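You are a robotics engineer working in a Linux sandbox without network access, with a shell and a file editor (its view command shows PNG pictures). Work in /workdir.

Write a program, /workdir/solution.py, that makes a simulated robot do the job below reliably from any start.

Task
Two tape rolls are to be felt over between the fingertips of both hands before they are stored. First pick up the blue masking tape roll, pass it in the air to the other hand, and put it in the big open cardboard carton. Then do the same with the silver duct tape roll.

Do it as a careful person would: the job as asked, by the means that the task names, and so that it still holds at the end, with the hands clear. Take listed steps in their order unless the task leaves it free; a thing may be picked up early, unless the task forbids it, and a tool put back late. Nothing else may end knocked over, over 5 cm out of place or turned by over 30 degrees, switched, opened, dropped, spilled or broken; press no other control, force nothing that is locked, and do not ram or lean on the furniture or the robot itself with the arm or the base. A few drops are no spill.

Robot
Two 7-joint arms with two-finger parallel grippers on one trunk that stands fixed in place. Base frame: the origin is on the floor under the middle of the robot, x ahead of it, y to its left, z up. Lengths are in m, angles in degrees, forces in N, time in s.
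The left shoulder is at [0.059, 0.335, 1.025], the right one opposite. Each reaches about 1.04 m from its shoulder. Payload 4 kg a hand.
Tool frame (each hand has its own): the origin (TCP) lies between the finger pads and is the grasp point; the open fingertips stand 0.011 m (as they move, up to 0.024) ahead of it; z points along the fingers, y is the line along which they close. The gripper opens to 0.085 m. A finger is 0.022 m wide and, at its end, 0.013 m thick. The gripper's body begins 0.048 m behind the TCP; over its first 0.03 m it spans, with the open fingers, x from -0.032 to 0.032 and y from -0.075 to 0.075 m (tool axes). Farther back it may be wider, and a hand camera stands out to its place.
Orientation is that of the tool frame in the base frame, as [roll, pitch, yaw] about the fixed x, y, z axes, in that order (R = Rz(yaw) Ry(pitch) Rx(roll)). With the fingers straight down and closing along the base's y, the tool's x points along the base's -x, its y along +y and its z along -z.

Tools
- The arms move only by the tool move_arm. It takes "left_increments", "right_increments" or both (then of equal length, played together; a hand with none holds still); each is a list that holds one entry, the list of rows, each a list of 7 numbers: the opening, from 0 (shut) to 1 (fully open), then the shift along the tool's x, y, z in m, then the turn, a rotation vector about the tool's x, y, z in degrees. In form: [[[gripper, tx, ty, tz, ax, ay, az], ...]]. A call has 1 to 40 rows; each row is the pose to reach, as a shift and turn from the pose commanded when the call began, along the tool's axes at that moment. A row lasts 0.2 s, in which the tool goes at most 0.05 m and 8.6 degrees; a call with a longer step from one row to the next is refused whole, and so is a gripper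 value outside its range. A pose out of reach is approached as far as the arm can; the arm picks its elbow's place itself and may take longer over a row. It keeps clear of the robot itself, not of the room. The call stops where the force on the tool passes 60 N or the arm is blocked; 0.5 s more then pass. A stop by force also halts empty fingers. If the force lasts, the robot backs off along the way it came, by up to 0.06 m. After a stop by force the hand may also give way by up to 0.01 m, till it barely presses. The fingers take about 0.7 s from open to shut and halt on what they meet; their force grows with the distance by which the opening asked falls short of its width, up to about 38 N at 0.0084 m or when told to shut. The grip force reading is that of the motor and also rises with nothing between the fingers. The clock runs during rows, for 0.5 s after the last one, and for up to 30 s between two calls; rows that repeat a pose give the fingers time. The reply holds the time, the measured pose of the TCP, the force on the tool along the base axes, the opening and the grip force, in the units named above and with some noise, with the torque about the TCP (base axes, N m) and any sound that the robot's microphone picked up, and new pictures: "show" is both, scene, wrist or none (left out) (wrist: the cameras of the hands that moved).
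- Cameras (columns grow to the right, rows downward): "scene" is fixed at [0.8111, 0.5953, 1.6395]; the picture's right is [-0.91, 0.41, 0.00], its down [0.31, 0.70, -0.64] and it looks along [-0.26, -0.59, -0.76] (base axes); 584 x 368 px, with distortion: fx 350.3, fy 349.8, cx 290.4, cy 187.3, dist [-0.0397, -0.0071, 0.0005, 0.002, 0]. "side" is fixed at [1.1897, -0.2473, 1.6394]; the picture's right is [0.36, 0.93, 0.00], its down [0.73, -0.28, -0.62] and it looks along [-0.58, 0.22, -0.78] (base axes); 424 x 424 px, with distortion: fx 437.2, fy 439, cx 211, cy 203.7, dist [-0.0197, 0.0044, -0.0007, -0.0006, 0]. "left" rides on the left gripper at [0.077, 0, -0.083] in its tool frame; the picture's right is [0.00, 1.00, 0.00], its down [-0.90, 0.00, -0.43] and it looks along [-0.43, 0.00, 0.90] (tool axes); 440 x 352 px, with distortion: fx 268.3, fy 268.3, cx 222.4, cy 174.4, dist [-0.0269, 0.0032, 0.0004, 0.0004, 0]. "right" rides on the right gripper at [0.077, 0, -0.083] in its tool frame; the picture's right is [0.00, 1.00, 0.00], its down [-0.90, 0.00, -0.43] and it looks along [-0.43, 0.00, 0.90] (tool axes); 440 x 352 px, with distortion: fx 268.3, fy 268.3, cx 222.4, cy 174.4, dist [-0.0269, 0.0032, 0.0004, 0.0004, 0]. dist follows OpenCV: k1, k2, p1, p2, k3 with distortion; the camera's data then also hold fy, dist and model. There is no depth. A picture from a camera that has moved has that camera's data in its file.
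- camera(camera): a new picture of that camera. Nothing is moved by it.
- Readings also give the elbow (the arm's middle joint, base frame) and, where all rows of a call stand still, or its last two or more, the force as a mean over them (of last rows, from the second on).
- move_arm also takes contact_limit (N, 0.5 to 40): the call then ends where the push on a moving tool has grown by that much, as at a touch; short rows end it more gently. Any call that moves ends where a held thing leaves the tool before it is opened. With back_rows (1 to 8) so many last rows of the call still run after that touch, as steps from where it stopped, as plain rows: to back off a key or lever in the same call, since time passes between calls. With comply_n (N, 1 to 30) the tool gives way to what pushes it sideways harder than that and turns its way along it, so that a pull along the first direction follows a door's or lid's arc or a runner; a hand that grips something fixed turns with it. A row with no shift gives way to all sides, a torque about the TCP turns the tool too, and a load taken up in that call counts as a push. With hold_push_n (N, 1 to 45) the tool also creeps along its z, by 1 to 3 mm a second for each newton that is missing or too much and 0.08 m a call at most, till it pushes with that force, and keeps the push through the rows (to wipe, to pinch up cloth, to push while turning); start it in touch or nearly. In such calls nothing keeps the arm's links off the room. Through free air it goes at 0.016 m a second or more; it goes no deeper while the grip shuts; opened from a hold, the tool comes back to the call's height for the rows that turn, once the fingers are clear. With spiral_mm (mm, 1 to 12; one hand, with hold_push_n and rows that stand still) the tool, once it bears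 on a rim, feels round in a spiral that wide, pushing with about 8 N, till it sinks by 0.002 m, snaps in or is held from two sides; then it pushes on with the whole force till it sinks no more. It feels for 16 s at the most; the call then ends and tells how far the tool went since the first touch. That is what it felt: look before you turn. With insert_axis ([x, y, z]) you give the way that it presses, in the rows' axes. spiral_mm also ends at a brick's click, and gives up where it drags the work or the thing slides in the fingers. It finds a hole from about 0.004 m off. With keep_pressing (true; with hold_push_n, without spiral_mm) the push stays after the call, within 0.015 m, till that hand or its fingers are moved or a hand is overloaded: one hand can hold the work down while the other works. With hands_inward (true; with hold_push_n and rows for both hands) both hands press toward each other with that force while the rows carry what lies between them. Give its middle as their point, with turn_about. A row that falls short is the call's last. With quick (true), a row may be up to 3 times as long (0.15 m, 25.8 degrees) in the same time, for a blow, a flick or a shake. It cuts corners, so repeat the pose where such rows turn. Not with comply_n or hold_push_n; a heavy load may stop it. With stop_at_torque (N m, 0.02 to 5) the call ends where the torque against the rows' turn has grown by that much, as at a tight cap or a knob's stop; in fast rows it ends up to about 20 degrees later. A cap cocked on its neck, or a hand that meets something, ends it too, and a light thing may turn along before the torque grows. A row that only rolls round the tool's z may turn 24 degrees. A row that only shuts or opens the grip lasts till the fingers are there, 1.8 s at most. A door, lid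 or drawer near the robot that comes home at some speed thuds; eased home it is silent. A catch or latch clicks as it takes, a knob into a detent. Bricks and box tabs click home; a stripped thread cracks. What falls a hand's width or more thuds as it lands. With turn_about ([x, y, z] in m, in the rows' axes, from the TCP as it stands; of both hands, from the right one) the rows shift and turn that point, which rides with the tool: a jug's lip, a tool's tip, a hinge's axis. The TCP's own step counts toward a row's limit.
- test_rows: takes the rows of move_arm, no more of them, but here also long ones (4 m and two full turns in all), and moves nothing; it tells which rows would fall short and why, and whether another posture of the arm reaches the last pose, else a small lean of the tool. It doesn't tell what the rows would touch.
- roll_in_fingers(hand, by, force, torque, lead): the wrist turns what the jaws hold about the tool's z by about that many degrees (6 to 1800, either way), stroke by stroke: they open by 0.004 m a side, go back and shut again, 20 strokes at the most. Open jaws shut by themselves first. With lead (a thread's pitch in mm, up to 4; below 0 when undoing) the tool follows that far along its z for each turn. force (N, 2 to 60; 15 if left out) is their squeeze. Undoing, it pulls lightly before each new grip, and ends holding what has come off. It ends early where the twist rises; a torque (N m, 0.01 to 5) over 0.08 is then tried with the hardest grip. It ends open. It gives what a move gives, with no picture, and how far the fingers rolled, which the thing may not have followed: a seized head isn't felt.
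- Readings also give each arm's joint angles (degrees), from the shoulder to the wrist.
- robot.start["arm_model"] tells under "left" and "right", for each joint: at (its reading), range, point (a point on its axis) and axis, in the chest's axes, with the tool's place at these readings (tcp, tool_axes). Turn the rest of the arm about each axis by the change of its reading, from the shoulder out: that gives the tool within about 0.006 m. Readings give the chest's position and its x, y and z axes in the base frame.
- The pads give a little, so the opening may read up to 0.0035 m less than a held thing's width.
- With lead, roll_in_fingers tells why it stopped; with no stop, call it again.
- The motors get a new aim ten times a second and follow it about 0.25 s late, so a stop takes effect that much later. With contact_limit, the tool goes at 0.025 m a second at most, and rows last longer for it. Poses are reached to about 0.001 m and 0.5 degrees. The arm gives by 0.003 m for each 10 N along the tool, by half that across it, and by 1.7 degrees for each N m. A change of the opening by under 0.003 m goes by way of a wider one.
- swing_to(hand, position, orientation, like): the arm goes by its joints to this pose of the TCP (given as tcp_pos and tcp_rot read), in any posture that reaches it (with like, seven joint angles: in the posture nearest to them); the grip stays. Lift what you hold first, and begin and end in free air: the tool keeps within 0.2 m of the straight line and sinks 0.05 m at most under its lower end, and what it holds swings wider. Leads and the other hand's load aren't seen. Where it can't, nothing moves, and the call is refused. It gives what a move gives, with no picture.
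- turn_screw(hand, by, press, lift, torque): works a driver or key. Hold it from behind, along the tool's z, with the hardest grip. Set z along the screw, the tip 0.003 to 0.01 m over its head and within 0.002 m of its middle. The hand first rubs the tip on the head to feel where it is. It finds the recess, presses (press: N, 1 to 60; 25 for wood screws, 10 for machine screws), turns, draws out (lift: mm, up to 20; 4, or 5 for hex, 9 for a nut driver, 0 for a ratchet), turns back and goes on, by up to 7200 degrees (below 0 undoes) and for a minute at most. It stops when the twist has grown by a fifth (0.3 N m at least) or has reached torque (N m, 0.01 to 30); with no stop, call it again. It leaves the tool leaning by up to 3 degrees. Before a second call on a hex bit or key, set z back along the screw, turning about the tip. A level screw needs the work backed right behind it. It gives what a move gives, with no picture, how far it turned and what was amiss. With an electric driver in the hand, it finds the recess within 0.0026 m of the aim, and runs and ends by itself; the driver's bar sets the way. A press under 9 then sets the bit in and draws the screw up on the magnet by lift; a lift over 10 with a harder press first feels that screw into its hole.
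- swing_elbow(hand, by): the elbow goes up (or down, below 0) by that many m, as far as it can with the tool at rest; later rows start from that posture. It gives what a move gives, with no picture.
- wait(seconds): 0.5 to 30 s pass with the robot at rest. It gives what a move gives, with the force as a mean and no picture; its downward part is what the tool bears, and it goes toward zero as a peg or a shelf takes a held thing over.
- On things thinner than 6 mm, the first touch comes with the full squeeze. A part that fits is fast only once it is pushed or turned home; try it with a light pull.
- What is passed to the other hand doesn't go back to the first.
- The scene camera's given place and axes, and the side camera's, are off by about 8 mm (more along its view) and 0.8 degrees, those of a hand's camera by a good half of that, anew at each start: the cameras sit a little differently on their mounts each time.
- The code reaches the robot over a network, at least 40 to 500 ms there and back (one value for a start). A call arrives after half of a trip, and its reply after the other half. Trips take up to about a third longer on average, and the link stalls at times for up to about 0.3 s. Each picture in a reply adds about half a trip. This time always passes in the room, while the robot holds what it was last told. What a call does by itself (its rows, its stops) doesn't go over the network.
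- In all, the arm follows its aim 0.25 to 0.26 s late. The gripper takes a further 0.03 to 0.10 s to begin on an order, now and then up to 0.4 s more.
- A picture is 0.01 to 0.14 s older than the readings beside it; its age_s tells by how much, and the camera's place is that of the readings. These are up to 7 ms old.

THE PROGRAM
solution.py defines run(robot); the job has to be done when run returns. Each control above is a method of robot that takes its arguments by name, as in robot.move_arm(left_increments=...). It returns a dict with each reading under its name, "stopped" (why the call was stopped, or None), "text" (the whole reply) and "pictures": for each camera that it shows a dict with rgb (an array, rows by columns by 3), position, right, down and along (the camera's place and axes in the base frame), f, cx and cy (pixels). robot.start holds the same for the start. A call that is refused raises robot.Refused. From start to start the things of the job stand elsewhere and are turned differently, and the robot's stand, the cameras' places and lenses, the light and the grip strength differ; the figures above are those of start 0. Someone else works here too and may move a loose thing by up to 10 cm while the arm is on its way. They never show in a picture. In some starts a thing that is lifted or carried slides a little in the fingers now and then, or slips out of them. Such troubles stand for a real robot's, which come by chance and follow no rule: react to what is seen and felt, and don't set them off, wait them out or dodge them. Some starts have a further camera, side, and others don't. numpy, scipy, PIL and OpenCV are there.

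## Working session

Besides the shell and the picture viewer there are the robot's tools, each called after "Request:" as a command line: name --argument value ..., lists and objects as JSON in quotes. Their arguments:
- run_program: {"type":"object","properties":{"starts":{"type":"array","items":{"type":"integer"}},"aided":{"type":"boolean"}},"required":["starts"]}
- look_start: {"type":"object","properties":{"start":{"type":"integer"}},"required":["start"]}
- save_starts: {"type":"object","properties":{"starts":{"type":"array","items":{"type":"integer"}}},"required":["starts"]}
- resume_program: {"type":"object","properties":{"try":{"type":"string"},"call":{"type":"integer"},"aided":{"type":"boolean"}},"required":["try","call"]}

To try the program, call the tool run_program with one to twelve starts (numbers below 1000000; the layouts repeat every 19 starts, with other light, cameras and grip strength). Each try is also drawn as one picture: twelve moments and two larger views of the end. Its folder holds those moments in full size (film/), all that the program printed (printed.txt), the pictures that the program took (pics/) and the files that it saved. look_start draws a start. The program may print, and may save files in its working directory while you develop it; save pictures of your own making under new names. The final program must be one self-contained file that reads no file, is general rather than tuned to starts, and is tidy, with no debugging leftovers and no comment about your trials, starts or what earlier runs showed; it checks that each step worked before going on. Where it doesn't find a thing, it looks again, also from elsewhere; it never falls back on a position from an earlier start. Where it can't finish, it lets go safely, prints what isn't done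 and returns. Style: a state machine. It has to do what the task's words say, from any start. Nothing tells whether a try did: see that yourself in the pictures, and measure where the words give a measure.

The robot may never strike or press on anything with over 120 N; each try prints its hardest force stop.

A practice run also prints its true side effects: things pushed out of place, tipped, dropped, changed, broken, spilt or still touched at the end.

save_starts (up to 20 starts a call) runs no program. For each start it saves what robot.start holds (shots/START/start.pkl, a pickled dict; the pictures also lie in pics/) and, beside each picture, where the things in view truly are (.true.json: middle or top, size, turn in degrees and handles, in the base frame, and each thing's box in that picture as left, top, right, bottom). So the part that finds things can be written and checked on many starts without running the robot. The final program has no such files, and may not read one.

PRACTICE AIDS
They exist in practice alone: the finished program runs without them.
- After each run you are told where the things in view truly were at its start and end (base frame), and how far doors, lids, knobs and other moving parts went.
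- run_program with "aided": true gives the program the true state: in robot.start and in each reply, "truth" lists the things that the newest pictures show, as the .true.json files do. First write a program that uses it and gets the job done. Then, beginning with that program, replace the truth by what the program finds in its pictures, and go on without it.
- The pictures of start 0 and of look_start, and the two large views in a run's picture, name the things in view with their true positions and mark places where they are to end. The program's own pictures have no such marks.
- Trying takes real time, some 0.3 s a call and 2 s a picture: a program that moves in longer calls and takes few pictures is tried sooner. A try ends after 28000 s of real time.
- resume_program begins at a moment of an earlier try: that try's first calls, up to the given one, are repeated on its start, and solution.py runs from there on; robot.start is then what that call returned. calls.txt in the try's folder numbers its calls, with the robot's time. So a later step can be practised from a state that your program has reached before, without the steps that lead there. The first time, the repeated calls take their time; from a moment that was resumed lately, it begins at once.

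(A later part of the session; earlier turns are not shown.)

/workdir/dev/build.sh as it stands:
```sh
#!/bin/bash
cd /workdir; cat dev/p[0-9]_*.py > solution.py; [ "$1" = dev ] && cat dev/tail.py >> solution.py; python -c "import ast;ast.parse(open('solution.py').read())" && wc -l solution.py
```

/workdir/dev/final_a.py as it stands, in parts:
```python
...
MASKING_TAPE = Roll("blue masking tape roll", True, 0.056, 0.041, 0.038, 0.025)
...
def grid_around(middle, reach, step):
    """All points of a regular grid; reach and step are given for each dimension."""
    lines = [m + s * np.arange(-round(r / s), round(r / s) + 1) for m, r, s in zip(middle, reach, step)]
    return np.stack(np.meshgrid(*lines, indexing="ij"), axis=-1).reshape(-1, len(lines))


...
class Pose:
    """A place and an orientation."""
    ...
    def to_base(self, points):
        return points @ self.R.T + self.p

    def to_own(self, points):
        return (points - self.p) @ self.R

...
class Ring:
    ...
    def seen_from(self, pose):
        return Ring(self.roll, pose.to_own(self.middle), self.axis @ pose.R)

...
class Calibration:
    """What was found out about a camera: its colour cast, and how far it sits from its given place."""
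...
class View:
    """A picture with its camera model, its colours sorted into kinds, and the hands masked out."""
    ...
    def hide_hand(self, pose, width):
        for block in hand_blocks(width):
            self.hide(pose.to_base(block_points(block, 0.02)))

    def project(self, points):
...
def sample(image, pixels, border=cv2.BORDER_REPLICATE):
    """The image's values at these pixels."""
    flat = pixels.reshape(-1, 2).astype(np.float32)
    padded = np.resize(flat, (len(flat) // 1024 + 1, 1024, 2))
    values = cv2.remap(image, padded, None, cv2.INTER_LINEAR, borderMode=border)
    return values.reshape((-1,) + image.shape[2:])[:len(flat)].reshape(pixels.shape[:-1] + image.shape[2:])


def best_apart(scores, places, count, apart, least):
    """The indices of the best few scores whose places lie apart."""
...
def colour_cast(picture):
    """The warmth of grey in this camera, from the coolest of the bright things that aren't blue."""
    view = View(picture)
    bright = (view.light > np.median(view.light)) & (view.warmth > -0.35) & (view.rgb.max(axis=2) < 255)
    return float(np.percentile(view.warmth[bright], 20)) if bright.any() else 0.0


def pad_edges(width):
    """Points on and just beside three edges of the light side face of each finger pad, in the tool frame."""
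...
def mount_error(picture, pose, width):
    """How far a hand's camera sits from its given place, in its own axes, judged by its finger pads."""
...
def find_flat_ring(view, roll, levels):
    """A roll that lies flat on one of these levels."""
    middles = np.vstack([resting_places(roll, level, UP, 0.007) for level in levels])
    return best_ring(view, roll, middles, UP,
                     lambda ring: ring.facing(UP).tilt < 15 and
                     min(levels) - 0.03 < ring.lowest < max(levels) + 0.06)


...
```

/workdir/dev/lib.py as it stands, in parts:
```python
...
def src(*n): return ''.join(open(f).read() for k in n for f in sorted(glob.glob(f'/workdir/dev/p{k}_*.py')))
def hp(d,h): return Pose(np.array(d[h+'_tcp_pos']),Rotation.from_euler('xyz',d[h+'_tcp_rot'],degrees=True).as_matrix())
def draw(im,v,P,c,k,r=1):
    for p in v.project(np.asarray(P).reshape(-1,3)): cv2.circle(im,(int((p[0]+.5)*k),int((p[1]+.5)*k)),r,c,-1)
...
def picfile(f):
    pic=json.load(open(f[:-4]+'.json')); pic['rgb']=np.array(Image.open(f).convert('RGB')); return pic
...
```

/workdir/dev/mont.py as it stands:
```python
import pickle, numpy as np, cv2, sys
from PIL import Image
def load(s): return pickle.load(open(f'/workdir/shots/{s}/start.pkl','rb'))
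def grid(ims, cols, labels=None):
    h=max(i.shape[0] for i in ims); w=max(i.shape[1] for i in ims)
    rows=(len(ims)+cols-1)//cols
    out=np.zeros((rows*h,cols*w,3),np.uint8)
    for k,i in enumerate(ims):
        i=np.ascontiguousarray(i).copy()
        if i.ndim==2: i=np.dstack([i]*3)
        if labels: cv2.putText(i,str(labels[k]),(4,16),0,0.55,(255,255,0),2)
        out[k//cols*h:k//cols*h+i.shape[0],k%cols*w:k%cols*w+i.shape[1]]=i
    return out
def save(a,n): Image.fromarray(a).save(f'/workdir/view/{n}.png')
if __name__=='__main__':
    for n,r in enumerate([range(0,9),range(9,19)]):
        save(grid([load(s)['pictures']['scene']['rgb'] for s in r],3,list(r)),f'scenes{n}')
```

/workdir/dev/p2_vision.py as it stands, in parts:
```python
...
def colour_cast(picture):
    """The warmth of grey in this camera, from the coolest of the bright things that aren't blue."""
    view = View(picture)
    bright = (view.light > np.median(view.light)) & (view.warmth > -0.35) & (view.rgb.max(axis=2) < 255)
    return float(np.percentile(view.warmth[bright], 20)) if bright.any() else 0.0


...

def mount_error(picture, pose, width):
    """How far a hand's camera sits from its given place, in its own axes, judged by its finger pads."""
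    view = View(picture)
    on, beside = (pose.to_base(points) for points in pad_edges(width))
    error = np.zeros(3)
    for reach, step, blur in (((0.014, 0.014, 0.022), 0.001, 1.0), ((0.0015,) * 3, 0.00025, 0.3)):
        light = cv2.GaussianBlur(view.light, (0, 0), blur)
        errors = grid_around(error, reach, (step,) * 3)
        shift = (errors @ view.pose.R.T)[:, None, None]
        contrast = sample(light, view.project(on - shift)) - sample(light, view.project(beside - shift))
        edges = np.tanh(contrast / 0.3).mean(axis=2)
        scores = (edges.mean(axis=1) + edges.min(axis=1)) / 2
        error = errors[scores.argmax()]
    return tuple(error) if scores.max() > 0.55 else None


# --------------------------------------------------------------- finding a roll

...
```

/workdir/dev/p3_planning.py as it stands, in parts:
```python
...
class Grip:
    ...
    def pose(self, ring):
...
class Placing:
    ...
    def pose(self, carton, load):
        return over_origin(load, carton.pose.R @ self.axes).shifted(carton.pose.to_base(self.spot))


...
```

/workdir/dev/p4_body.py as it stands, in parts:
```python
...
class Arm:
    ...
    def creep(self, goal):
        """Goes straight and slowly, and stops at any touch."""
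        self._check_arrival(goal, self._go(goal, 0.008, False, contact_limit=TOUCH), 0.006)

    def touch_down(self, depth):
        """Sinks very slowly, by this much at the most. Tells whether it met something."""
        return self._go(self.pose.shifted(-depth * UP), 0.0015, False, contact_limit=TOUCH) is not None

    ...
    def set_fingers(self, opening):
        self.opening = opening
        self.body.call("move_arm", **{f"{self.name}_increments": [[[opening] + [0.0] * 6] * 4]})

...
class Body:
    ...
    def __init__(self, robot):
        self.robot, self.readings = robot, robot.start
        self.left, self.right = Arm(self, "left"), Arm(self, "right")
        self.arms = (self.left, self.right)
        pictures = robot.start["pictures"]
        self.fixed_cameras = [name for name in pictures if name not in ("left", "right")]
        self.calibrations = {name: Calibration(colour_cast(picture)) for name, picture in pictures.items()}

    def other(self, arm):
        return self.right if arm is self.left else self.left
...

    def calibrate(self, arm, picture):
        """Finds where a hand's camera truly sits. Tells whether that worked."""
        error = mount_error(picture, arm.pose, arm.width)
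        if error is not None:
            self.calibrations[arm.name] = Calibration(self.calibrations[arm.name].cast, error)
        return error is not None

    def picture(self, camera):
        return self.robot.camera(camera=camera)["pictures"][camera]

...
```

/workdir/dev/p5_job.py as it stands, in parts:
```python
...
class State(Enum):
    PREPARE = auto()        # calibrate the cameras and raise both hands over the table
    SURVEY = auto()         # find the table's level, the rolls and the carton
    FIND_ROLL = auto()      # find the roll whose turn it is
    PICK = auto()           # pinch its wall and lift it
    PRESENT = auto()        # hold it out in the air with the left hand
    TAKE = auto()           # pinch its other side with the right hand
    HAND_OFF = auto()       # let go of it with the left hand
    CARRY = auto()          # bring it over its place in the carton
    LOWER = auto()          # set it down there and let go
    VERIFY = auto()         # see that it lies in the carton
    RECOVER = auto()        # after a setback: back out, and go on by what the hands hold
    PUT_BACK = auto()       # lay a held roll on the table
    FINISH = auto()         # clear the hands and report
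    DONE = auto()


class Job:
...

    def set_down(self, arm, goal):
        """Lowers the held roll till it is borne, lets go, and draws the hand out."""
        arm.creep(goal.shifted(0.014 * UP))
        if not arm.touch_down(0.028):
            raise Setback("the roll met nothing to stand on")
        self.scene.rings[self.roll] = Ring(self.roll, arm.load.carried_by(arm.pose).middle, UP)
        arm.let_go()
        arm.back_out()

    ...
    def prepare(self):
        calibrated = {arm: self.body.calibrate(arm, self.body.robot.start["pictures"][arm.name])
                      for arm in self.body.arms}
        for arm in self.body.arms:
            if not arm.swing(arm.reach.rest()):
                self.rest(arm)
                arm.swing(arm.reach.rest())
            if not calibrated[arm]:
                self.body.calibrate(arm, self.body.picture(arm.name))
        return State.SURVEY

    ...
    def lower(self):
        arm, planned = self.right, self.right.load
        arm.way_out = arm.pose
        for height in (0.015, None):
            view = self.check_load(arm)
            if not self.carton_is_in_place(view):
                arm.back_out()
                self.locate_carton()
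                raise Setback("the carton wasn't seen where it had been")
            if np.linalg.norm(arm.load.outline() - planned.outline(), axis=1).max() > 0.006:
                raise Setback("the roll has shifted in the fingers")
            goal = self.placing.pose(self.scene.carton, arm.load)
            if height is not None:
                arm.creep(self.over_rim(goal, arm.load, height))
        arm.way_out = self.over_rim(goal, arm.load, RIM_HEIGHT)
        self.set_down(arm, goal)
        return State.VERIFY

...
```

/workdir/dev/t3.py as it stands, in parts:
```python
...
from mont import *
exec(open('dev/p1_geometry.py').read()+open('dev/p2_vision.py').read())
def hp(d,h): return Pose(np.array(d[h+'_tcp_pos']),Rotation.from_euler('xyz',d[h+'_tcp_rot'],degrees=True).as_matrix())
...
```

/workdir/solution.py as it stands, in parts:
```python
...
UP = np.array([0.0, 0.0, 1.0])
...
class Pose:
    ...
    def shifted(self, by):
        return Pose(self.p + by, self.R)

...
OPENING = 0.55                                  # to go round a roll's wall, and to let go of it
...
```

View /workdir/view/f322.png

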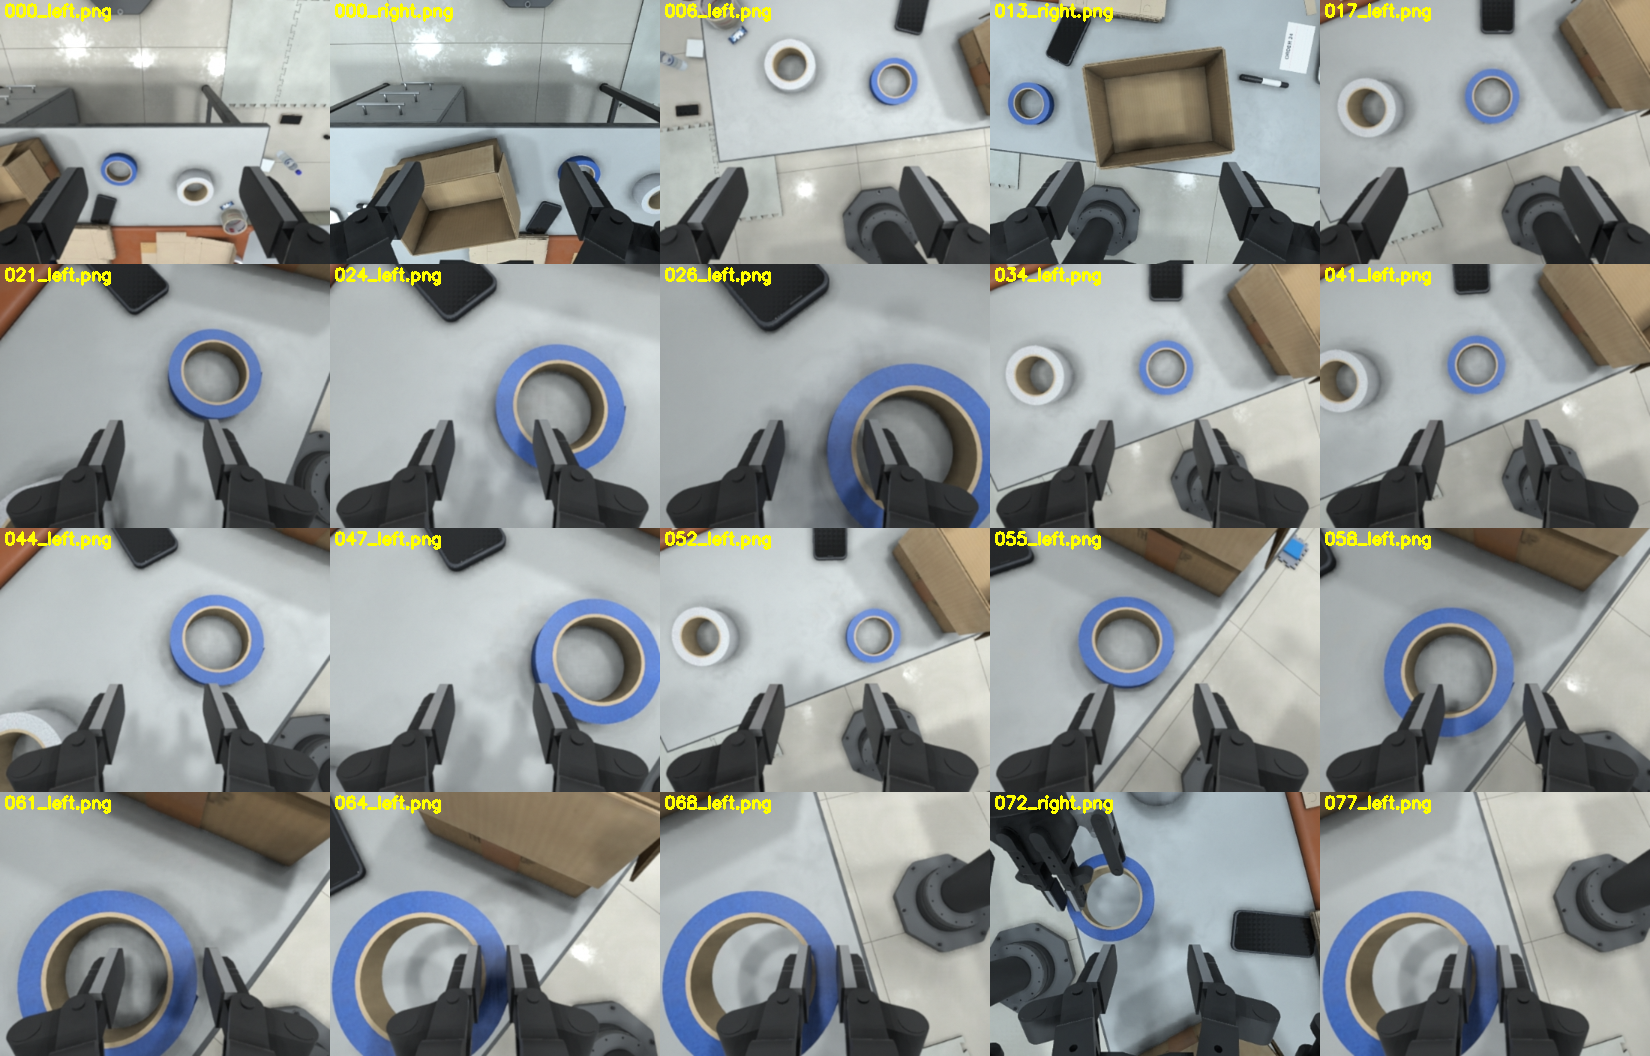

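```bash
cd /workdir; cat runs/018_start322/pics/000_left.json; echo; cat > /tmp/c322.py <<'E'
exec(open('/workdir/dev/lib.py').read()); exec(src(1,2,3))
CAM=np.array([[0,-0.9,-0.43],[1,0,0],[0,-0.43,0.9]])
def tool_of(pic):
    A=np.column_stack([pic['right'],pic['down'],pic['along']])
    d=load(0); p0=d['pictures']['left']; P0=hp(d,'left')
    A0=P0.R.T@np.column_stack([p0['right'],p0['down'],p0['along']]); c0=P0.to_own(np.array(p0['position']))
    R=A@A0.T
    return Pose(np.array(pic['position'])-R@c0,R)
if __name__=='__main__':
  for n in ['000_left','006_left','017_left','034_left','041_left','000_right','013_right']:
    pic=picfile(f'/workdir/runs/018_start322/pics/{n}.png')
    e=mount_error(pic,tool_of(pic),0.0853)
    print(n, None if e is None else np.round(np.array(e)*1000,1))
E
python /tmp/c322.py
```

```text
{"position": [0.3231, 0.2272, 1.253], "right": [0.0005, 1.0, -0.001], "down": [0.9033, -0.0, 0.4291], "along": [0.4291, -0.001, -0.9033], "f": 268.3, "cx": 222.4, "cy": 174.4, "fy": 268.3, "dist": [-0.0269, 0.0032, 0.0004, 0.0004, 0], "model": "radial", "age_s": 0.097}
000_left [2.3 2.5 7. ]
006_left [2.3 2.3 7.2]
017_left [2.3 2.3 7.2]
034_left None
041_left None
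000_right [ 4.   2.8 -6.2]
013_right [ 4.   2.8 -6.5]
```

Request:
save_starts --starts '[322]'

```text
shots/322: start.pkl, pics/000_scene.true.json, pics/000_right.true.json, pics/000_left.true.json, pics/000_side.true.json
```

```bash
cd /workdir; cat > /tmp/d322.py <<'E'
__name__='x'
exec(open('/tmp/c322.py').read())
d=load(322)
print(d['left_gripper_width'], d['right_gripper_width'])
cal={}
for h in ('left','right'):
    p=d['pictures'][h]; e=mount_error(p,hp(d,h),d[h+'_gripper_width']); cal[h]=Calibration(colour_cast(p),e); print(h,cal[h])
for n,w in [('006_left',.0853),('017_left',.0853),('021_left',.047),('024_left',.047),('026_left',.047),('034_left',.047),('041_left',.047),('044_left',.047),('047_left',.047),('052_left',.047),('055_left',.047),('058_left',.047),('061_left',.047),('013_right',.0853)]:
    pic=picfile(f'/workdir/runs/018_start322/pics/{n}.png'); T=tool_of(pic)
    v=View(pic,cal[n[4:]]); v.hide_hand(T,w)
    r=find_flat_ring(v,MASKING_TAPE,[0.71])
    print(n,T.p.round(4), r and (r.middle.round(4), round(r.tilt,1), r.seen_from(T).middle.round(4)), 'err', mount_error(pic,T,w))
E
python /tmp/d322.py; sed -n 1,32p runs/018_start322/calls.txt | tr '\n' ';'
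```

```text
0.0853 0.0854
left Calibration(cast=-0.04031402990221977, mount_error=(np.float64(-0.009250000000000001), np.float64(-0.00475), np.float64(-0.010249999999999999)))
right Calibration(cast=-0.11579380184412003, mount_error=(np.float64(0.0045000000000000005), np.float64(0.002), np.float64(-0.00725)))
006_left [0.589  0.2656 1.1157] None err (np.float64(0.0022500000000000003), np.float64(0.0022500000000000003), np.float64(0.00725))
017_left [0.6506 0.12   1.056 ] (array([0.7263, 0.0912, 0.74  ]), 2.4, array([-0.0313,  0.0011,  0.3247])) err (np.float64(0.0022500000000000003), np.float64(0.0022500000000000003), np.float64(0.00725))
021_left [0.7235 0.189  0.8577] (array([0.7263, 0.0849, 0.7409]), 0.1, array([0.0005, 0.0475, 0.1491])) err (np.float64(0.0022500000000000003), np.float64(0.0025), np.float64(0.0075))
024_left [0.7466 0.139  0.8027] (array([0.7263, 0.0836, 0.7409]), 0.8, array([-0.004 ,  0.0449,  0.0725])) err (np.float64(0.0022500000000000003), np.float64(0.00275), np.float64(0.008))
026_left [0.763  0.1112 0.7587] (array([0.7257, 0.0834, 0.741 ]), 1.0, array([-0.0059,  0.0462,  0.0175])) err (np.float64(0.0022500000000000003), np.float64(0.00275), np.float64(0.008))
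034_left [0.6551 0.1188 1.0549] None err (np.float64(0.0022500000000000003), np.float64(0.0025), np.float64(0.00775))
041_left [0.6377 0.0818 1.0294] (array([0.7151, 0.0833, 0.7407]), 1.7, array([-0.0323, -0.0303,  0.2956])) err (np.float64(0.0022500000000000003), np.float64(0.0025), np.float64(0.008))
044_left [0.6952 0.1718 0.8649] (array([0.7132, 0.0787, 0.7417]), 0.1, array([-0.0022,  0.0497,  0.1473])) err (np.float64(0.0022500000000000003), np.float64(0.00275), np.float64(0.008))
047_left [0.7242 0.1355 0.8036] (array([0.6938, 0.0473, 0.7405]), 0.2, array([0.0034, 0.0798, 0.0794])) err (np.float64(0.0022500000000000003), np.float64(0.0025), np.float64(0.0075))
052_left [0.6444 0.1101 1.0559] (array([0.6656, 0.0069, 0.7355]), 10.7, array([-0.055 ,  0.089 ,  0.3206])) err (np.float64(0.0022500000000000003), np.float64(0.0025), np.float64(0.008))
055_left [0.5868 0.0615 0.856 ] (array([0.6658, 0.0078, 0.7398]), 0.1, array([-0.002 , -0.046 ,  0.1432])) err (np.float64(0.0022500000000000003), np.float64(0.0025), np.float64(0.0075))
058_left [0.6072 0.0064 0.803 ] None err (np.float64(0.0022500000000000003), np.float64(0.00275), np.float64(0.00825))
061_left [ 0.624  -0.0224  0.7586] (array([0.6642, 0.0034, 0.741 ]), 1.0, array([-0.0049, -0.0473,  0.018 ])) err (np.float64(0.0022500000000000003), np.float64(0.00275), np.float64(0.008))
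013_right [ 0.6892 -0.2612  1.1533] (array([0.7158, 0.0792, 0.7208]), 0.8, array([-0.0856, -0.3358,  0.4284])) err (np.float64(0.004), np.float64(0.00275), np.float64(-0.006500000000000001))
1 7.9 s swing_to;2 13.6 s swing_to;3 17.1 s move_arm;4 17.3 s camera;5 23.3 s move_arm;6 23.5 s camera;7 23.9 s camera;8 30.3 s move_arm;9 30.5 s camera;10 37.9 s move_arm;11 42.6 s move_arm;12 42.9 s camera;13 44.4 s test_rows;14 48.0 s move_arm;15 48.2 s camera;16 52.4 s move_arm;17 52.7 s camera;18 55.9 s move_arm;19 56.1 s camera;20 58.2 s move_arm;21 60.0 s wait;22 61.9 s move_arm;23 64.0 s move_arm;24 67.5 s move_arm;25 67.8 s camera;26 73.7 s move_arm;27 73.9 s camera;28 74.3 s camera;29 79.5 s move_arm;30 79.7 s camera;31 81.5 s test_rows;32 84.2 s move_arm;
```

```bash
cd /workdir; cat > /tmp/e322.py <<'E'
__name__='x'
exec(open('/tmp/c322.py').read())
def scores(view,pose,width,errors,blur):
    on, beside = (pose.to_base(points) for points in pad_edges(width))
    light = cv2.GaussianBlur(view.light, (0, 0), blur)
    shift = (errors @ view.pose.R.T)[:, None, None]
    contrast = sample(light, view.project(on - shift)) - sample(light, view.project(beside - shift))
    edges = np.tanh(contrast / 0.3).mean(axis=2)
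    return (edges.mean(axis=1) + edges.min(axis=1)) / 2
rows=[]
for s in sorted(int(p.split('/')[-2]) for p in glob.glob('/workdir/shots/*/start.pkl')):
    d=load(s)
    for h in ('left','right'):
        v=View(d['pictures'][h]); P=hp(d,h); w=d[h+'_gripper_width']
        t=time.time()
        E=grid_around(np.zeros(3),(0.014,0.014,0.022),(0.001,)*3); S=scores(v,P,w,E,1.0)
        c=[]
        for i in best_apart(S,E,4,0.006,0.0):
            F=grid_around(E[i],(0.0015,)*3,(0.00025,)*3); f=scores(v,P,w,F,0.3); c.append((S[i],f.max(),F[f.argmax()]*1000))
        far=[x for x in c if np.linalg.norm(x[2]-c[0][2])>8]
        rows.append((c[0][0]-(far[0][0] if far else 0),s,h,c,time.time()-t))
rows.sort(key=lambda r:r[0])
for m,s,h,c,t in rows[:10]: print(s,h,round(m,2),' | '.join(f'{a:.2f} {b:.2f} {e.round(0)}' for a,b,e in c),round(t,2))
B=np.array([[r[3][0][0],r[3][0][1],*r[3][0][2]] for r in rows]); print(np.percentile(B,[0,5,50,95,100],axis=0).round(2), B.std(0).round(2))
d=load(322); pic=d['pictures']['left']; P=hp(d,'left'); ims=[]
for e in [(-0.00925,-0.00475,-0.01025),(0.00225,0.0025,0.00725)]:
    v=View(pic,Calibration(0,e)); im=big(pic['rgb'],3); draw(im,v,P.to_base(pad_edges(0.0853)[0]),(255,0,0),3,2); ims.append(im[600:900])
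Image.fromarray(np.vstack(ims)).save('/workdir/view/cal322.png')
E
python /tmp/e322.py
```

```text
322 left 0.04 0.62 0.67 [ -9.  -5. -10.] | 0.58 0.90 [1. 2. 7.] | 0.36 0.42 [11. -5. -7.] | 0.29 0.37 [ 1.  0. 12.] 0.76
9 right 0.15 0.62 0.93 [-3. -1.  1.] | 0.46 0.46 [-7.  2.  8.] | 0.35 0.36 [1. 1. 7.] | 0.30 0.31 [  7. -10. -16.] 0.74
203 left 0.17 0.50 0.88 [ 4.  2. -9.] | 0.33 0.35 [ 14.  -9. -20.] | 0.28 0.34 [ -6. -10. -22.] | 0.27 0.35 [-0.  4. -2.] 0.76
0 left 0.19 0.52 0.91 [-4. -0. -1.] | 0.33 0.38 [  7.  -9. -21.] | 0.25 0.38 [-4. -3.  5.] | 0.25 0.28 [-11.  -6. -11.] 1.12
214 right 0.19 0.57 0.94 [-2.  1. -1.] | 0.38 0.42 [2. 4. 7.] | 0.34 0.35 [12. -5. -8.] | 0.31 0.32 [-2.  6. 13.] 0.83
216 left 0.19 0.75 0.95 [ 0. -4. -2.] | 0.56 0.57 [-10. -13. -19.] | 0.26 0.27 [-13.  -8.  -8.] | 0.25 0.28 [ 4. -1.  6.] 0.67
14 left 0.22 0.70 0.94 [ 2. -1. -4.] | 0.49 0.50 [ -8. -11. -21.] | 0.29 0.29 [-12.  -6. -12.] | 0.27 0.28 [-2.  2.  4.] 0.79
203 right 0.22 0.51 0.92 [-2. -0.  5.] | 0.34 0.38 [ 2.  2. 11.] | 0.29 0.31 [-12.  -8. -10.] | 0.29 0.30 [14. -8.  4.] 0.72
212 left 0.23 0.67 0.93 [ 5. -1. -0.] | 0.44 0.45 [ -4.  -8. -16.] | 0.32 0.38 [ 4. -4.  5.] | 0.29 0.33 [ 15. -10. -16.] 0.7
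13 left 0.23 0.58 0.91 [ 0. -0. 14.] | 0.35 0.41 [-8. -7.  2.] | 0.35 0.37 [ 14. -11.  -4.] | 0.33 0.36 [-13. -11.  -5.] 0.91
[[  0.5    0.67  -9.25  -5.   -15.  ]
 [  0.57   0.89  -4.75  -3.72 -10.24]
 [  0.72   0.93   0.75  -0.25  -2.25]
 [  0.85   0.95   5.24   5.49   5.73]
 [  0.88   0.96   8.     9.75  14.5 ]] [0.09 0.04 3.26 2.83 4.93]
```

View /workdir/view/cal322.png

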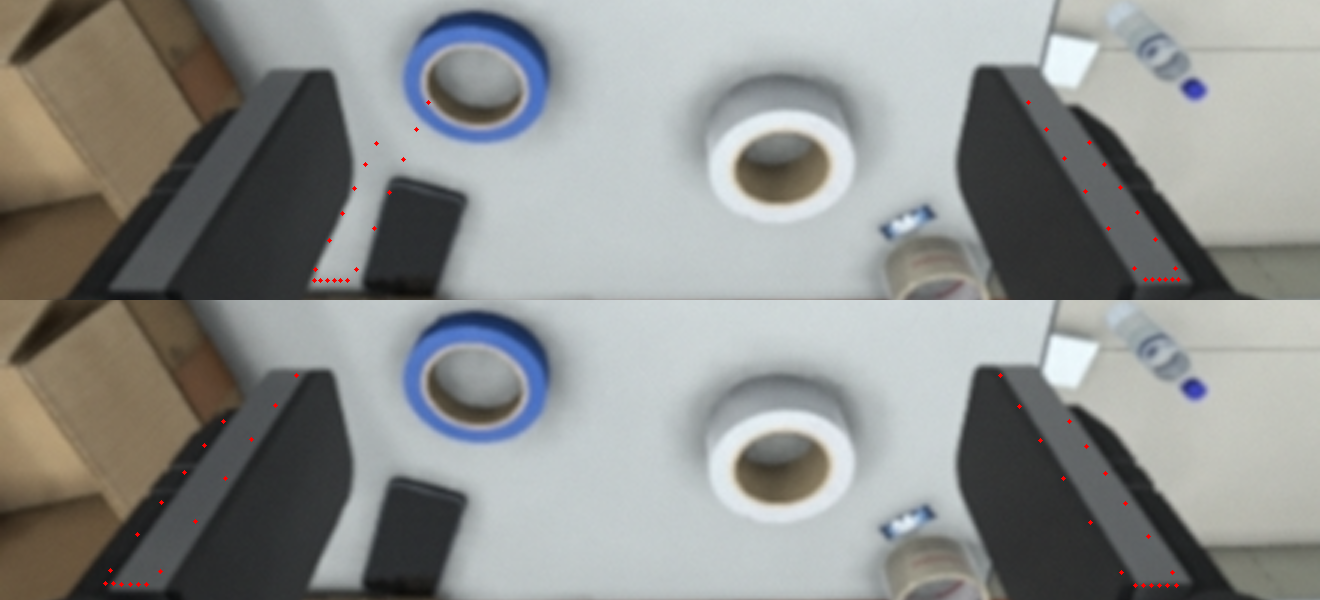

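```bash
cd /workdir; python - <<'E'
p='dev/p2_vision.py'; s=open(p).read()
a=s.index('def mount_error('); b=s.index('# --------------------------------------------------------------- finding a roll')
s=s[:a]+'''def pad_likeness(picture, pose, width, errors, blur):
    """For each guess of how far a hand's camera sits from its given place, how well the pads match their image."""
    view = View(picture)
    light = cv2.GaussianBlur(view.light, (0, 0), blur)
    shift = (errors @ view.pose.R.T)[:, None, None]
    on, beside = (sample(light, view.project(pose.to_base(points) - shift)) for points in pad_edges(width))
    edges = np.tanh((on - beside) / 0.3).mean(axis=2)
    return (edges.mean(axis=1) + edges.min(axis=1)) / 2


def mount_error(shots):
    """How far a hand's camera sits from its given place, in its own axes, or None.

    Each shot is a picture with the hand's pose and opening. They are judged together, since
    the background of any one of them may mimic a pad.
    """
    def likeness(errors, blur):
        return np.mean([pad_likeness(*shot, errors, blur) for shot in shots], axis=0)

    coarse = grid_around((0.0, 0.0, 0.0), (0.015, 0.015, 0.023), (0.001,) * 3)
    fine = np.vstack([grid_around(coarse[i], (0.0015,) * 3, (0.00025,) * 3)
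                      for i in best_apart(likeness(coarse, 1.0), coarse, 4, 0.006, -1.0)])
    scores = likeness(fine, 0.3)
    return tuple(fine[scores.argmax()]) if scores.max() > 0.6 else None


'''+s[b:]
open(p,'w').write(s)
E
cat > /tmp/f322.py <<'E'
__name__='x'
exec(open('/tmp/c322.py').read())
for r in sorted(glob.glob('/workdir/runs/018_*')+glob.glob('/workdir/runs/016_*')+glob.glob('/workdir/runs/012_start10*')+glob.glob('/workdir/runs/009_*')):
    o=r[14:]
    for h in ('left','right','scene','side'):
        fs=sorted(glob.glob(f'{r}/pics/*_{h}.png'))[:4]
        c=[colour_cast(picfile(f)) for f in fs]
        if len(c)>1: o+=f' | {h[0]} {c[0]:5.2f} '+' '.join(f'{x-c[0]:5.2f}' for x in c[1:(4 if h in("left","right") else 2)])
    print(o)
E
python /tmp/f322.py
```

```text
009_start20 | l -0.01 -0.00 -0.00 -0.00 | r  0.07  0.00 -0.00 -0.00 | s -0.01 -0.00 | s  0.02 -0.00
009_start21 | l  0.05 -0.00 -0.00 -0.00 | r -0.02 -0.00 -0.00 -0.00 | s  0.05 -0.00 | s -0.01  0.00
009_start22 | l -0.06 -0.00 -0.00 -0.00 | r -0.04 -0.00 -0.00 -0.00 | s -0.07 -0.00 | s  0.00 -0.00
009_start23 | l  0.05 -0.00 -0.00 -0.00 | r -0.09 -0.00 -0.00 -0.00 | s  0.04  0.00 | s  0.06  0.00
009_start25 | l -0.06 -0.00 -0.00 -0.00 | r -0.09 -0.00 -0.00 -0.00 | s -0.07 -0.00 | s -0.07  0.00
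009_start26 | l -0.06 -0.00 -0.00 -0.00 | r -0.07 -0.00 -0.00 -0.00 | s -0.08 -0.00 | s -0.05 -0.00
009_start27 | l -0.03 -0.00 -0.00 -0.00 | r -0.05 -0.00 -0.00 -0.00 | s -0.05 -0.00 | s -0.09  0.00
009_start30 | l  0.06 -0.00 -0.00 -0.00 | r  0.08 -0.00 -0.00 -0.00 | s  0.03 -0.00 | s  0.02  0.00
009_start31 | l  0.04 -0.00 -0.00 -0.00 | r  0.02 -0.00 -0.00 -0.00 | s  0.02  0.00 | s  0.06 -0.00
009_start32 | l -0.05 -0.00 -0.00 -0.00 | r  0.01 -0.00 -0.00 -0.00 | s  0.05 -0.00 | s  0.05 -0.00
009_start33 | l  0.01 -0.00 -0.00 -0.01 | r  0.06 -0.00  0.00 -0.00 | s  0.03  0.00 | s  0.06 -0.00
009_start34 | l  0.04 -0.00 -0.00 -0.00 | r  0.01  0.00 -0.00 -0.00 | s -0.04  0.00 | s  0.02  0.00
012_start100 | l  0.01 -0.00 -0.00 -0.00 | r  0.04 -0.00 -0.00 -0.00 | s  0.03  0.00 | s  0.04  0.00
012_start101 | l  0.05 -0.00 -0.00 -0.00 | r  0.09  0.00 -0.00 -0.00 | s  0.01 -0.00 | s -0.01  0.00
012_start102 | l -0.00 -0.00 -0.00 -0.00 | r -0.06 -0.00 -0.00 -0.00 | s -0.10  0.00 | s -0.00 -0.00
012_start103 | l -0.01 -0.00 -0.00 -0.00 | r -0.08 -0.00 -0.00 -0.01 | s -0.09 -0.01 | s -0.06  0.00
012_start104 | l -0.01 -0.00 -0.00 -0.00 | r  0.00 -0.00 -0.00 -0.00 | s -0.02 -0.00 | s  0.02 -0.00
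012_start105 | l -0.04 -0.00 -0.00 -0.00 | r -0.03 -0.00 -0.00 -0.01 | s -0.08 -0.00 | s -0.02 -0.00
012_start106 | l -0.00 -0.00 -0.00 -0.00 | r  0.09 -0.00 -0.00 -0.00 | s -0.04 -0.00 | s -0.01 -0.00
012_start107 | l  0.01 -0.00 -0.00 -0.00 | r  0.02 -0.00 -0.00 -0.00 | s -0.00 -0.00 | s  0.02  0.00
012_start108 | l  0.15 -0.00 -0.00 -0.00 | r -0.09 -0.00 -0.00 -0.00 | s -0.11  0.00 | s -0.09 -0.00
012_start109 | l -0.01 -0.00 -0.00 -0.00 | r  0.04 -0.00 -0.00 -0.00 | s  0.03 -0.01 | s -0.00 -0.01
016_start111 | l -0.01 -0.00 -0.00 -0.00 | r  0.04 -0.00 -0.00 -0.00 | s -0.27 -0.00 | s  0.03  0.00
016_start300 | l -0.02 -0.00 -0.00 -0.00 | r -0.00 -0.00 -0.00 -0.00 | s -0.02  0.00 | s -0.10 -0.00
016_start301 | l -0.03 -0.00 -0.00 -0.00 | r  0.01 -0.00 -0.00 -0.01 | s -0.07 -0.00 | s  0.05 -0.00
016_start302 | l -0.03 -0.00 -0.00 -0.00 | r -0.03 -0.00 -0.00 -0.01 | s -0.11 -0.00 | s -0.06  0.00
016_start303 | l  0.10 -0.00 -0.00 -0.00 | r  0.06 -0.00 -0.00 -0.00 | s  0.10 -0.00 | s  0.04 -0.00
016_start304 | l -0.02 -0.00 -0.00 -0.00 | r  0.00  0.00 -0.00 -0.00 | s  0.00 -0.00 | s -0.10 -0.00
016_start305 | l -0.08 -0.00 -0.00 -0.00 | r  0.00  0.00 -0.00 -0.00 | s -0.12 -0.00 | s -0.11 -0.00
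016_start306 | l  0.01 -0.00 -0.00 -0.00 | r  0.03 -0.00 -0.00 -0.00 | s -0.01 -0.00 | s -0.02 -0.00
016_start307 | l -0.06 -0.00 -0.00 -0.00 | r -0.01 -0.00 -0.00 -0.01 | s -0.08 -0.00 | s  0.00 -0.00
016_start308 | l -0.01 -0.00 -0.00 -0.00 | r -0.13 -0.00 -0.01 -0.01 | s -0.12  0.00 | s -0.11  0.00
016_start309 | l  0.11 -0.00 -0.00 -0.00 | r  0.06 -0.00  0.00 -0.00 | s  0.07 -0.00 | s  0.04 -0.00
016_start310 | l -0.11 -0.00 -0.00 -0.00 | r -0.10 -0.00 -0.00 -0.01 | s -0.06 -0.00 | s -0.07 -0.00
018_start311 | l -0.03 -0.00 -0.00 -0.00 | r -0.06 -0.00 -0.00 -0.00 | s -0.15 -0.00 | s -0.13 -0.00
018_start312 | l  0.14 -0.00 -0.00 -0.00 | r -0.00 -0.00 -0.00 -0.00 | s  0.09  0.00 | s  0.02 -0.00
018_start313 | l  0.02 -0.00 -0.00 -0.00 | r  0.02 -0.00 -0.00 -0.00 | s -0.02  0.00 | s  0.03 -0.00
018_start314 | l -0.10 -0.00 -0.00 -0.00 | r -0.03 -0.00 -0.00 -0.01 | s -0.18 -0.00 | s -0.16  0.00
018_start315 | l -0.01 -0.00 -0.00 -0.00 | r -0.07 -0.00 -0.00 -0.00 | s -0.04 -0.00 | s -0.09 -0.00
018_start316 | l  0.05 -0.00 -0.00 -0.00 | r -0.01 -0.00 -0.01 -0.01 | s  0.01 -0.00 | s -0.01  0.00
018_start317 | l -0.03 -0.01 -0.01 -0.01 | r -0.10 -0.00 -0.00 -0.00 | s -0.13 -0.00 | s -0.06  0.00
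018_start318 | l  0.14 -0.00 -0.00 -0.00 | r -0.06 -0.00 -0.00 -0.00 | s  0.04 -0.00 | s  0.06 -0.00
018_start319 | l -0.06 -0.00 -0.00 -0.00 | r  0.11  0.00 -0.00 -0.00 | s  0.05 -0.00 | s  0.06  0.00
018_start320 | l  0.03 -0.00 -0.00 -0.00 | r  0.03 -0.00 -0.00 -0.00 | s  0.02 -0.00 | s -0.03 -0.00
018_start321 | l -0.11 -0.00 -0.00 -0.00 | r -0.04 -0.00 -0.01 -0.01 | s -0.09  0.00 | s -0.01 -0.00
018_start322 | l -0.04 -0.00 -0.00 -0.00 | r -0.12 -0.00 -0.00 -0.00 | s -0.06  0.00 | s -0.10  0.00
```

```bash
cd /workdir; python - <<'E'
p='dev/p2_vision.py'; s=open(p).read()
s=s.replace('''    bright = (view.light > np.median(view.light)) & (view.warmth > -0.35) & (view.rgb.max(axis=2) < 255)
''','''    bright = (view.light > np.median(view.light)) & (view.rgb.max(axis=2) < 255)
    bright &= view.warmth > np.median(view.warmth) - 0.4
''')
open(p,'w').write(s)

p='dev/p4_body.py'; s=open(p).read()
s=s.replace('''        self.calibrations = {name: Calibration(colour_cast(picture)) for name, picture in pictures.items()}
''','''        self.calibrations = {name: Calibration(colour_cast(picture)) for name, picture in pictures.items()}
        self.pad_shots = {arm: (pictures[arm.name], arm.pose, arm.width) for arm in self.arms}
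''')
a=s.index('    def calibrate('); b=s.index('    def picture(')
s=s[:a]+'''    def calibrate(self, arm):
        """Finds where a hand's camera truly sits, from a new picture and the one before. Tells whether it worked."""
        before, self.pad_shots[arm] = self.pad_shots[arm], (self.picture(arm.name), arm.pose, arm.width)
        error = mount_error([before, self.pad_shots[arm]])
        if error is not None:
            self.calibrations[arm.name] = Calibration(self.calibrations[arm.name].cast, error)
        return error is not None

'''+s[b:]
open(p,'w').write(s)

p='dev/p5_job.py'; s=open(p).read()
s=s.replace('''        calibrated = {arm: self.body.calibrate(arm, self.body.robot.start["pictures"][arm.name])
                      for arm in self.body.arms}
''','')
s=s.replace('''            if not calibrated[arm]:
                self.body.calibrate(arm, self.body.picture(arm.name))
''','''            for opening in (OPENING, 1.0, OPENING):
                arm.set_fingers(opening)
                if self.body.calibrate(arm):
                    break
            else:
                print(f"The {arm.name} camera's place can't be checked, and is taken as given.")
            arm.set_fingers(1.0)
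''')
s=s.replace("# calibrate the cameras and raise both hands over the table","# raise both hands over the table and calibrate their cameras")
s=s.replace('''    def set_down(self, arm, goal):
        """Lowers the held roll till it is borne, lets go, and draws the hand out."""
        arm.creep(goal.shifted(0.014 * UP))
        if not arm.touch_down(0.028):
''','''    def set_down(self, arm, goal, slack):
        """Lowers the held roll till it is borne, within this much of the goal, lets go, and draws the hand out."""
        arm.creep(goal.shifted(slack * UP))
        if not arm.touch_down(2 * slack):
''')
s=s.replace('''        self.set_down(arm, goal)
        return State.VERIFY''','''        self.set_down(arm, goal, slack=0.014)
        return State.VERIFY''')
s=s.replace('''        self.set_down(arm, goal)
        return State.FINISH''','''        self.set_down(arm, goal, slack=0.04)
        return State.FINISH''')
open(p,'w').write(s)
E
dev/build.sh; awk 'length>120' solution.py; grep -n "set_down\|calibrate" solution.py
cat > /tmp/g322.py <<'E'
__name__='x'
exec(open('/tmp/c322.py').read())
d=load(322); 
for h,n in (('left','021_left'),('left','006_left'),('right','013_right')):
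    pic=picfile(f'/workdir/runs/018_start322/pics/{n}.png'); t=time.time()
    s0=(d['pictures'][h],hp(d,h),d[h+'_gripper_width'])
    print(h,np.round(np.array(mount_error([s0]))*1000,1),np.round(np.array(mount_error([s0,(pic,tool_of(pic),0.047 if n[:3]=='021' else 0.0853)]))*1000,1),time.time()-t)
D=[];C=[]
for r in sorted(glob.glob('/workdir/runs/018_*')+glob.glob('/workdir/runs/016_*')+glob.glob('/workdir/runs/012_start10*')):
    L=sorted(glob.glob(f'{r}/pics/*_left.png')); p0=picfile(L[0]); s0=(p0,tool_of(p0),0.0853)
    p1=next(p for p in map(picfile,L[1:]) if tool_of(p).p[2]<0.9); s1=(p1,tool_of(p1),0.047)
    e=[mount_error(x) for x in ([s0],[s1],[s0,s1])]
    if any(x is None for x in e): print(r,e); continue
    e=np.array(e)*1000; E=np.array([e[2]])/1000
    D.append([*(e[1]-e[0]),*(e[2]-e[0]),np.mean([pad_likeness(*s,E,0.3) for s in (s0,s1)])])
print(np.percentile(D,[0,50,100],axis=0).round(2))
E
python /tmp/g322.py
```

```text
1524 solution.py
1097:    def calibrate(self, arm):
1121:    PREPARE = auto()        # raise both hands over the table and calibrate their cameras
1343:    def set_down(self, arm, goal, slack):
1378:                if self.body.calibrate(arm):
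1472:        self.set_down(arm, goal, slack=0.014)
1514:        self.set_down(arm, goal, slack=0.04)
left [1.2 2.5 7. ] [1.8 2.5 7. ] 3.024543523788452
left [1.2 2.5 7. ] [1.8 2.3 7.2] 2.402905225753784
right [ 4.5  2.  -7.2] [ 4.2  2.3 -7.2] 2.6912548542022705
[[-0.25  0.    0.25 -0.25 -0.25 -0.25  0.79]
 [ 0.    0.25  0.75  0.    0.    0.    0.89]
 [ 0.25  0.5   1.25  0.25  0.25  0.5   0.95]]
```

```bash
cd /workdir; cp solution.py dev/final_b.py; md5sum solution.py; sed -n 1368,1386p solution.py
```

```text
1e2ab40a3e5951c54ddc61b9fdca1a13  solution.py

    # ---- the states

    def prepare(self):
        for arm in self.body.arms:
            if not arm.swing(arm.reach.rest()):
                self.rest(arm)
                arm.swing(arm.reach.rest())
            for opening in (OPENING, 1.0, OPENING):
                arm.set_fingers(opening)
                if self.body.calibrate(arm):
                    break
            else:
                print(f"The {arm.name} camera's place can't be checked, and is taken as given.")
            arm.set_fingers(1.0)
        return State.SURVEY

    def survey(self):
        for view in self.search_views(self.left, np.mean(self.TABLE_LEVELS)):
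```

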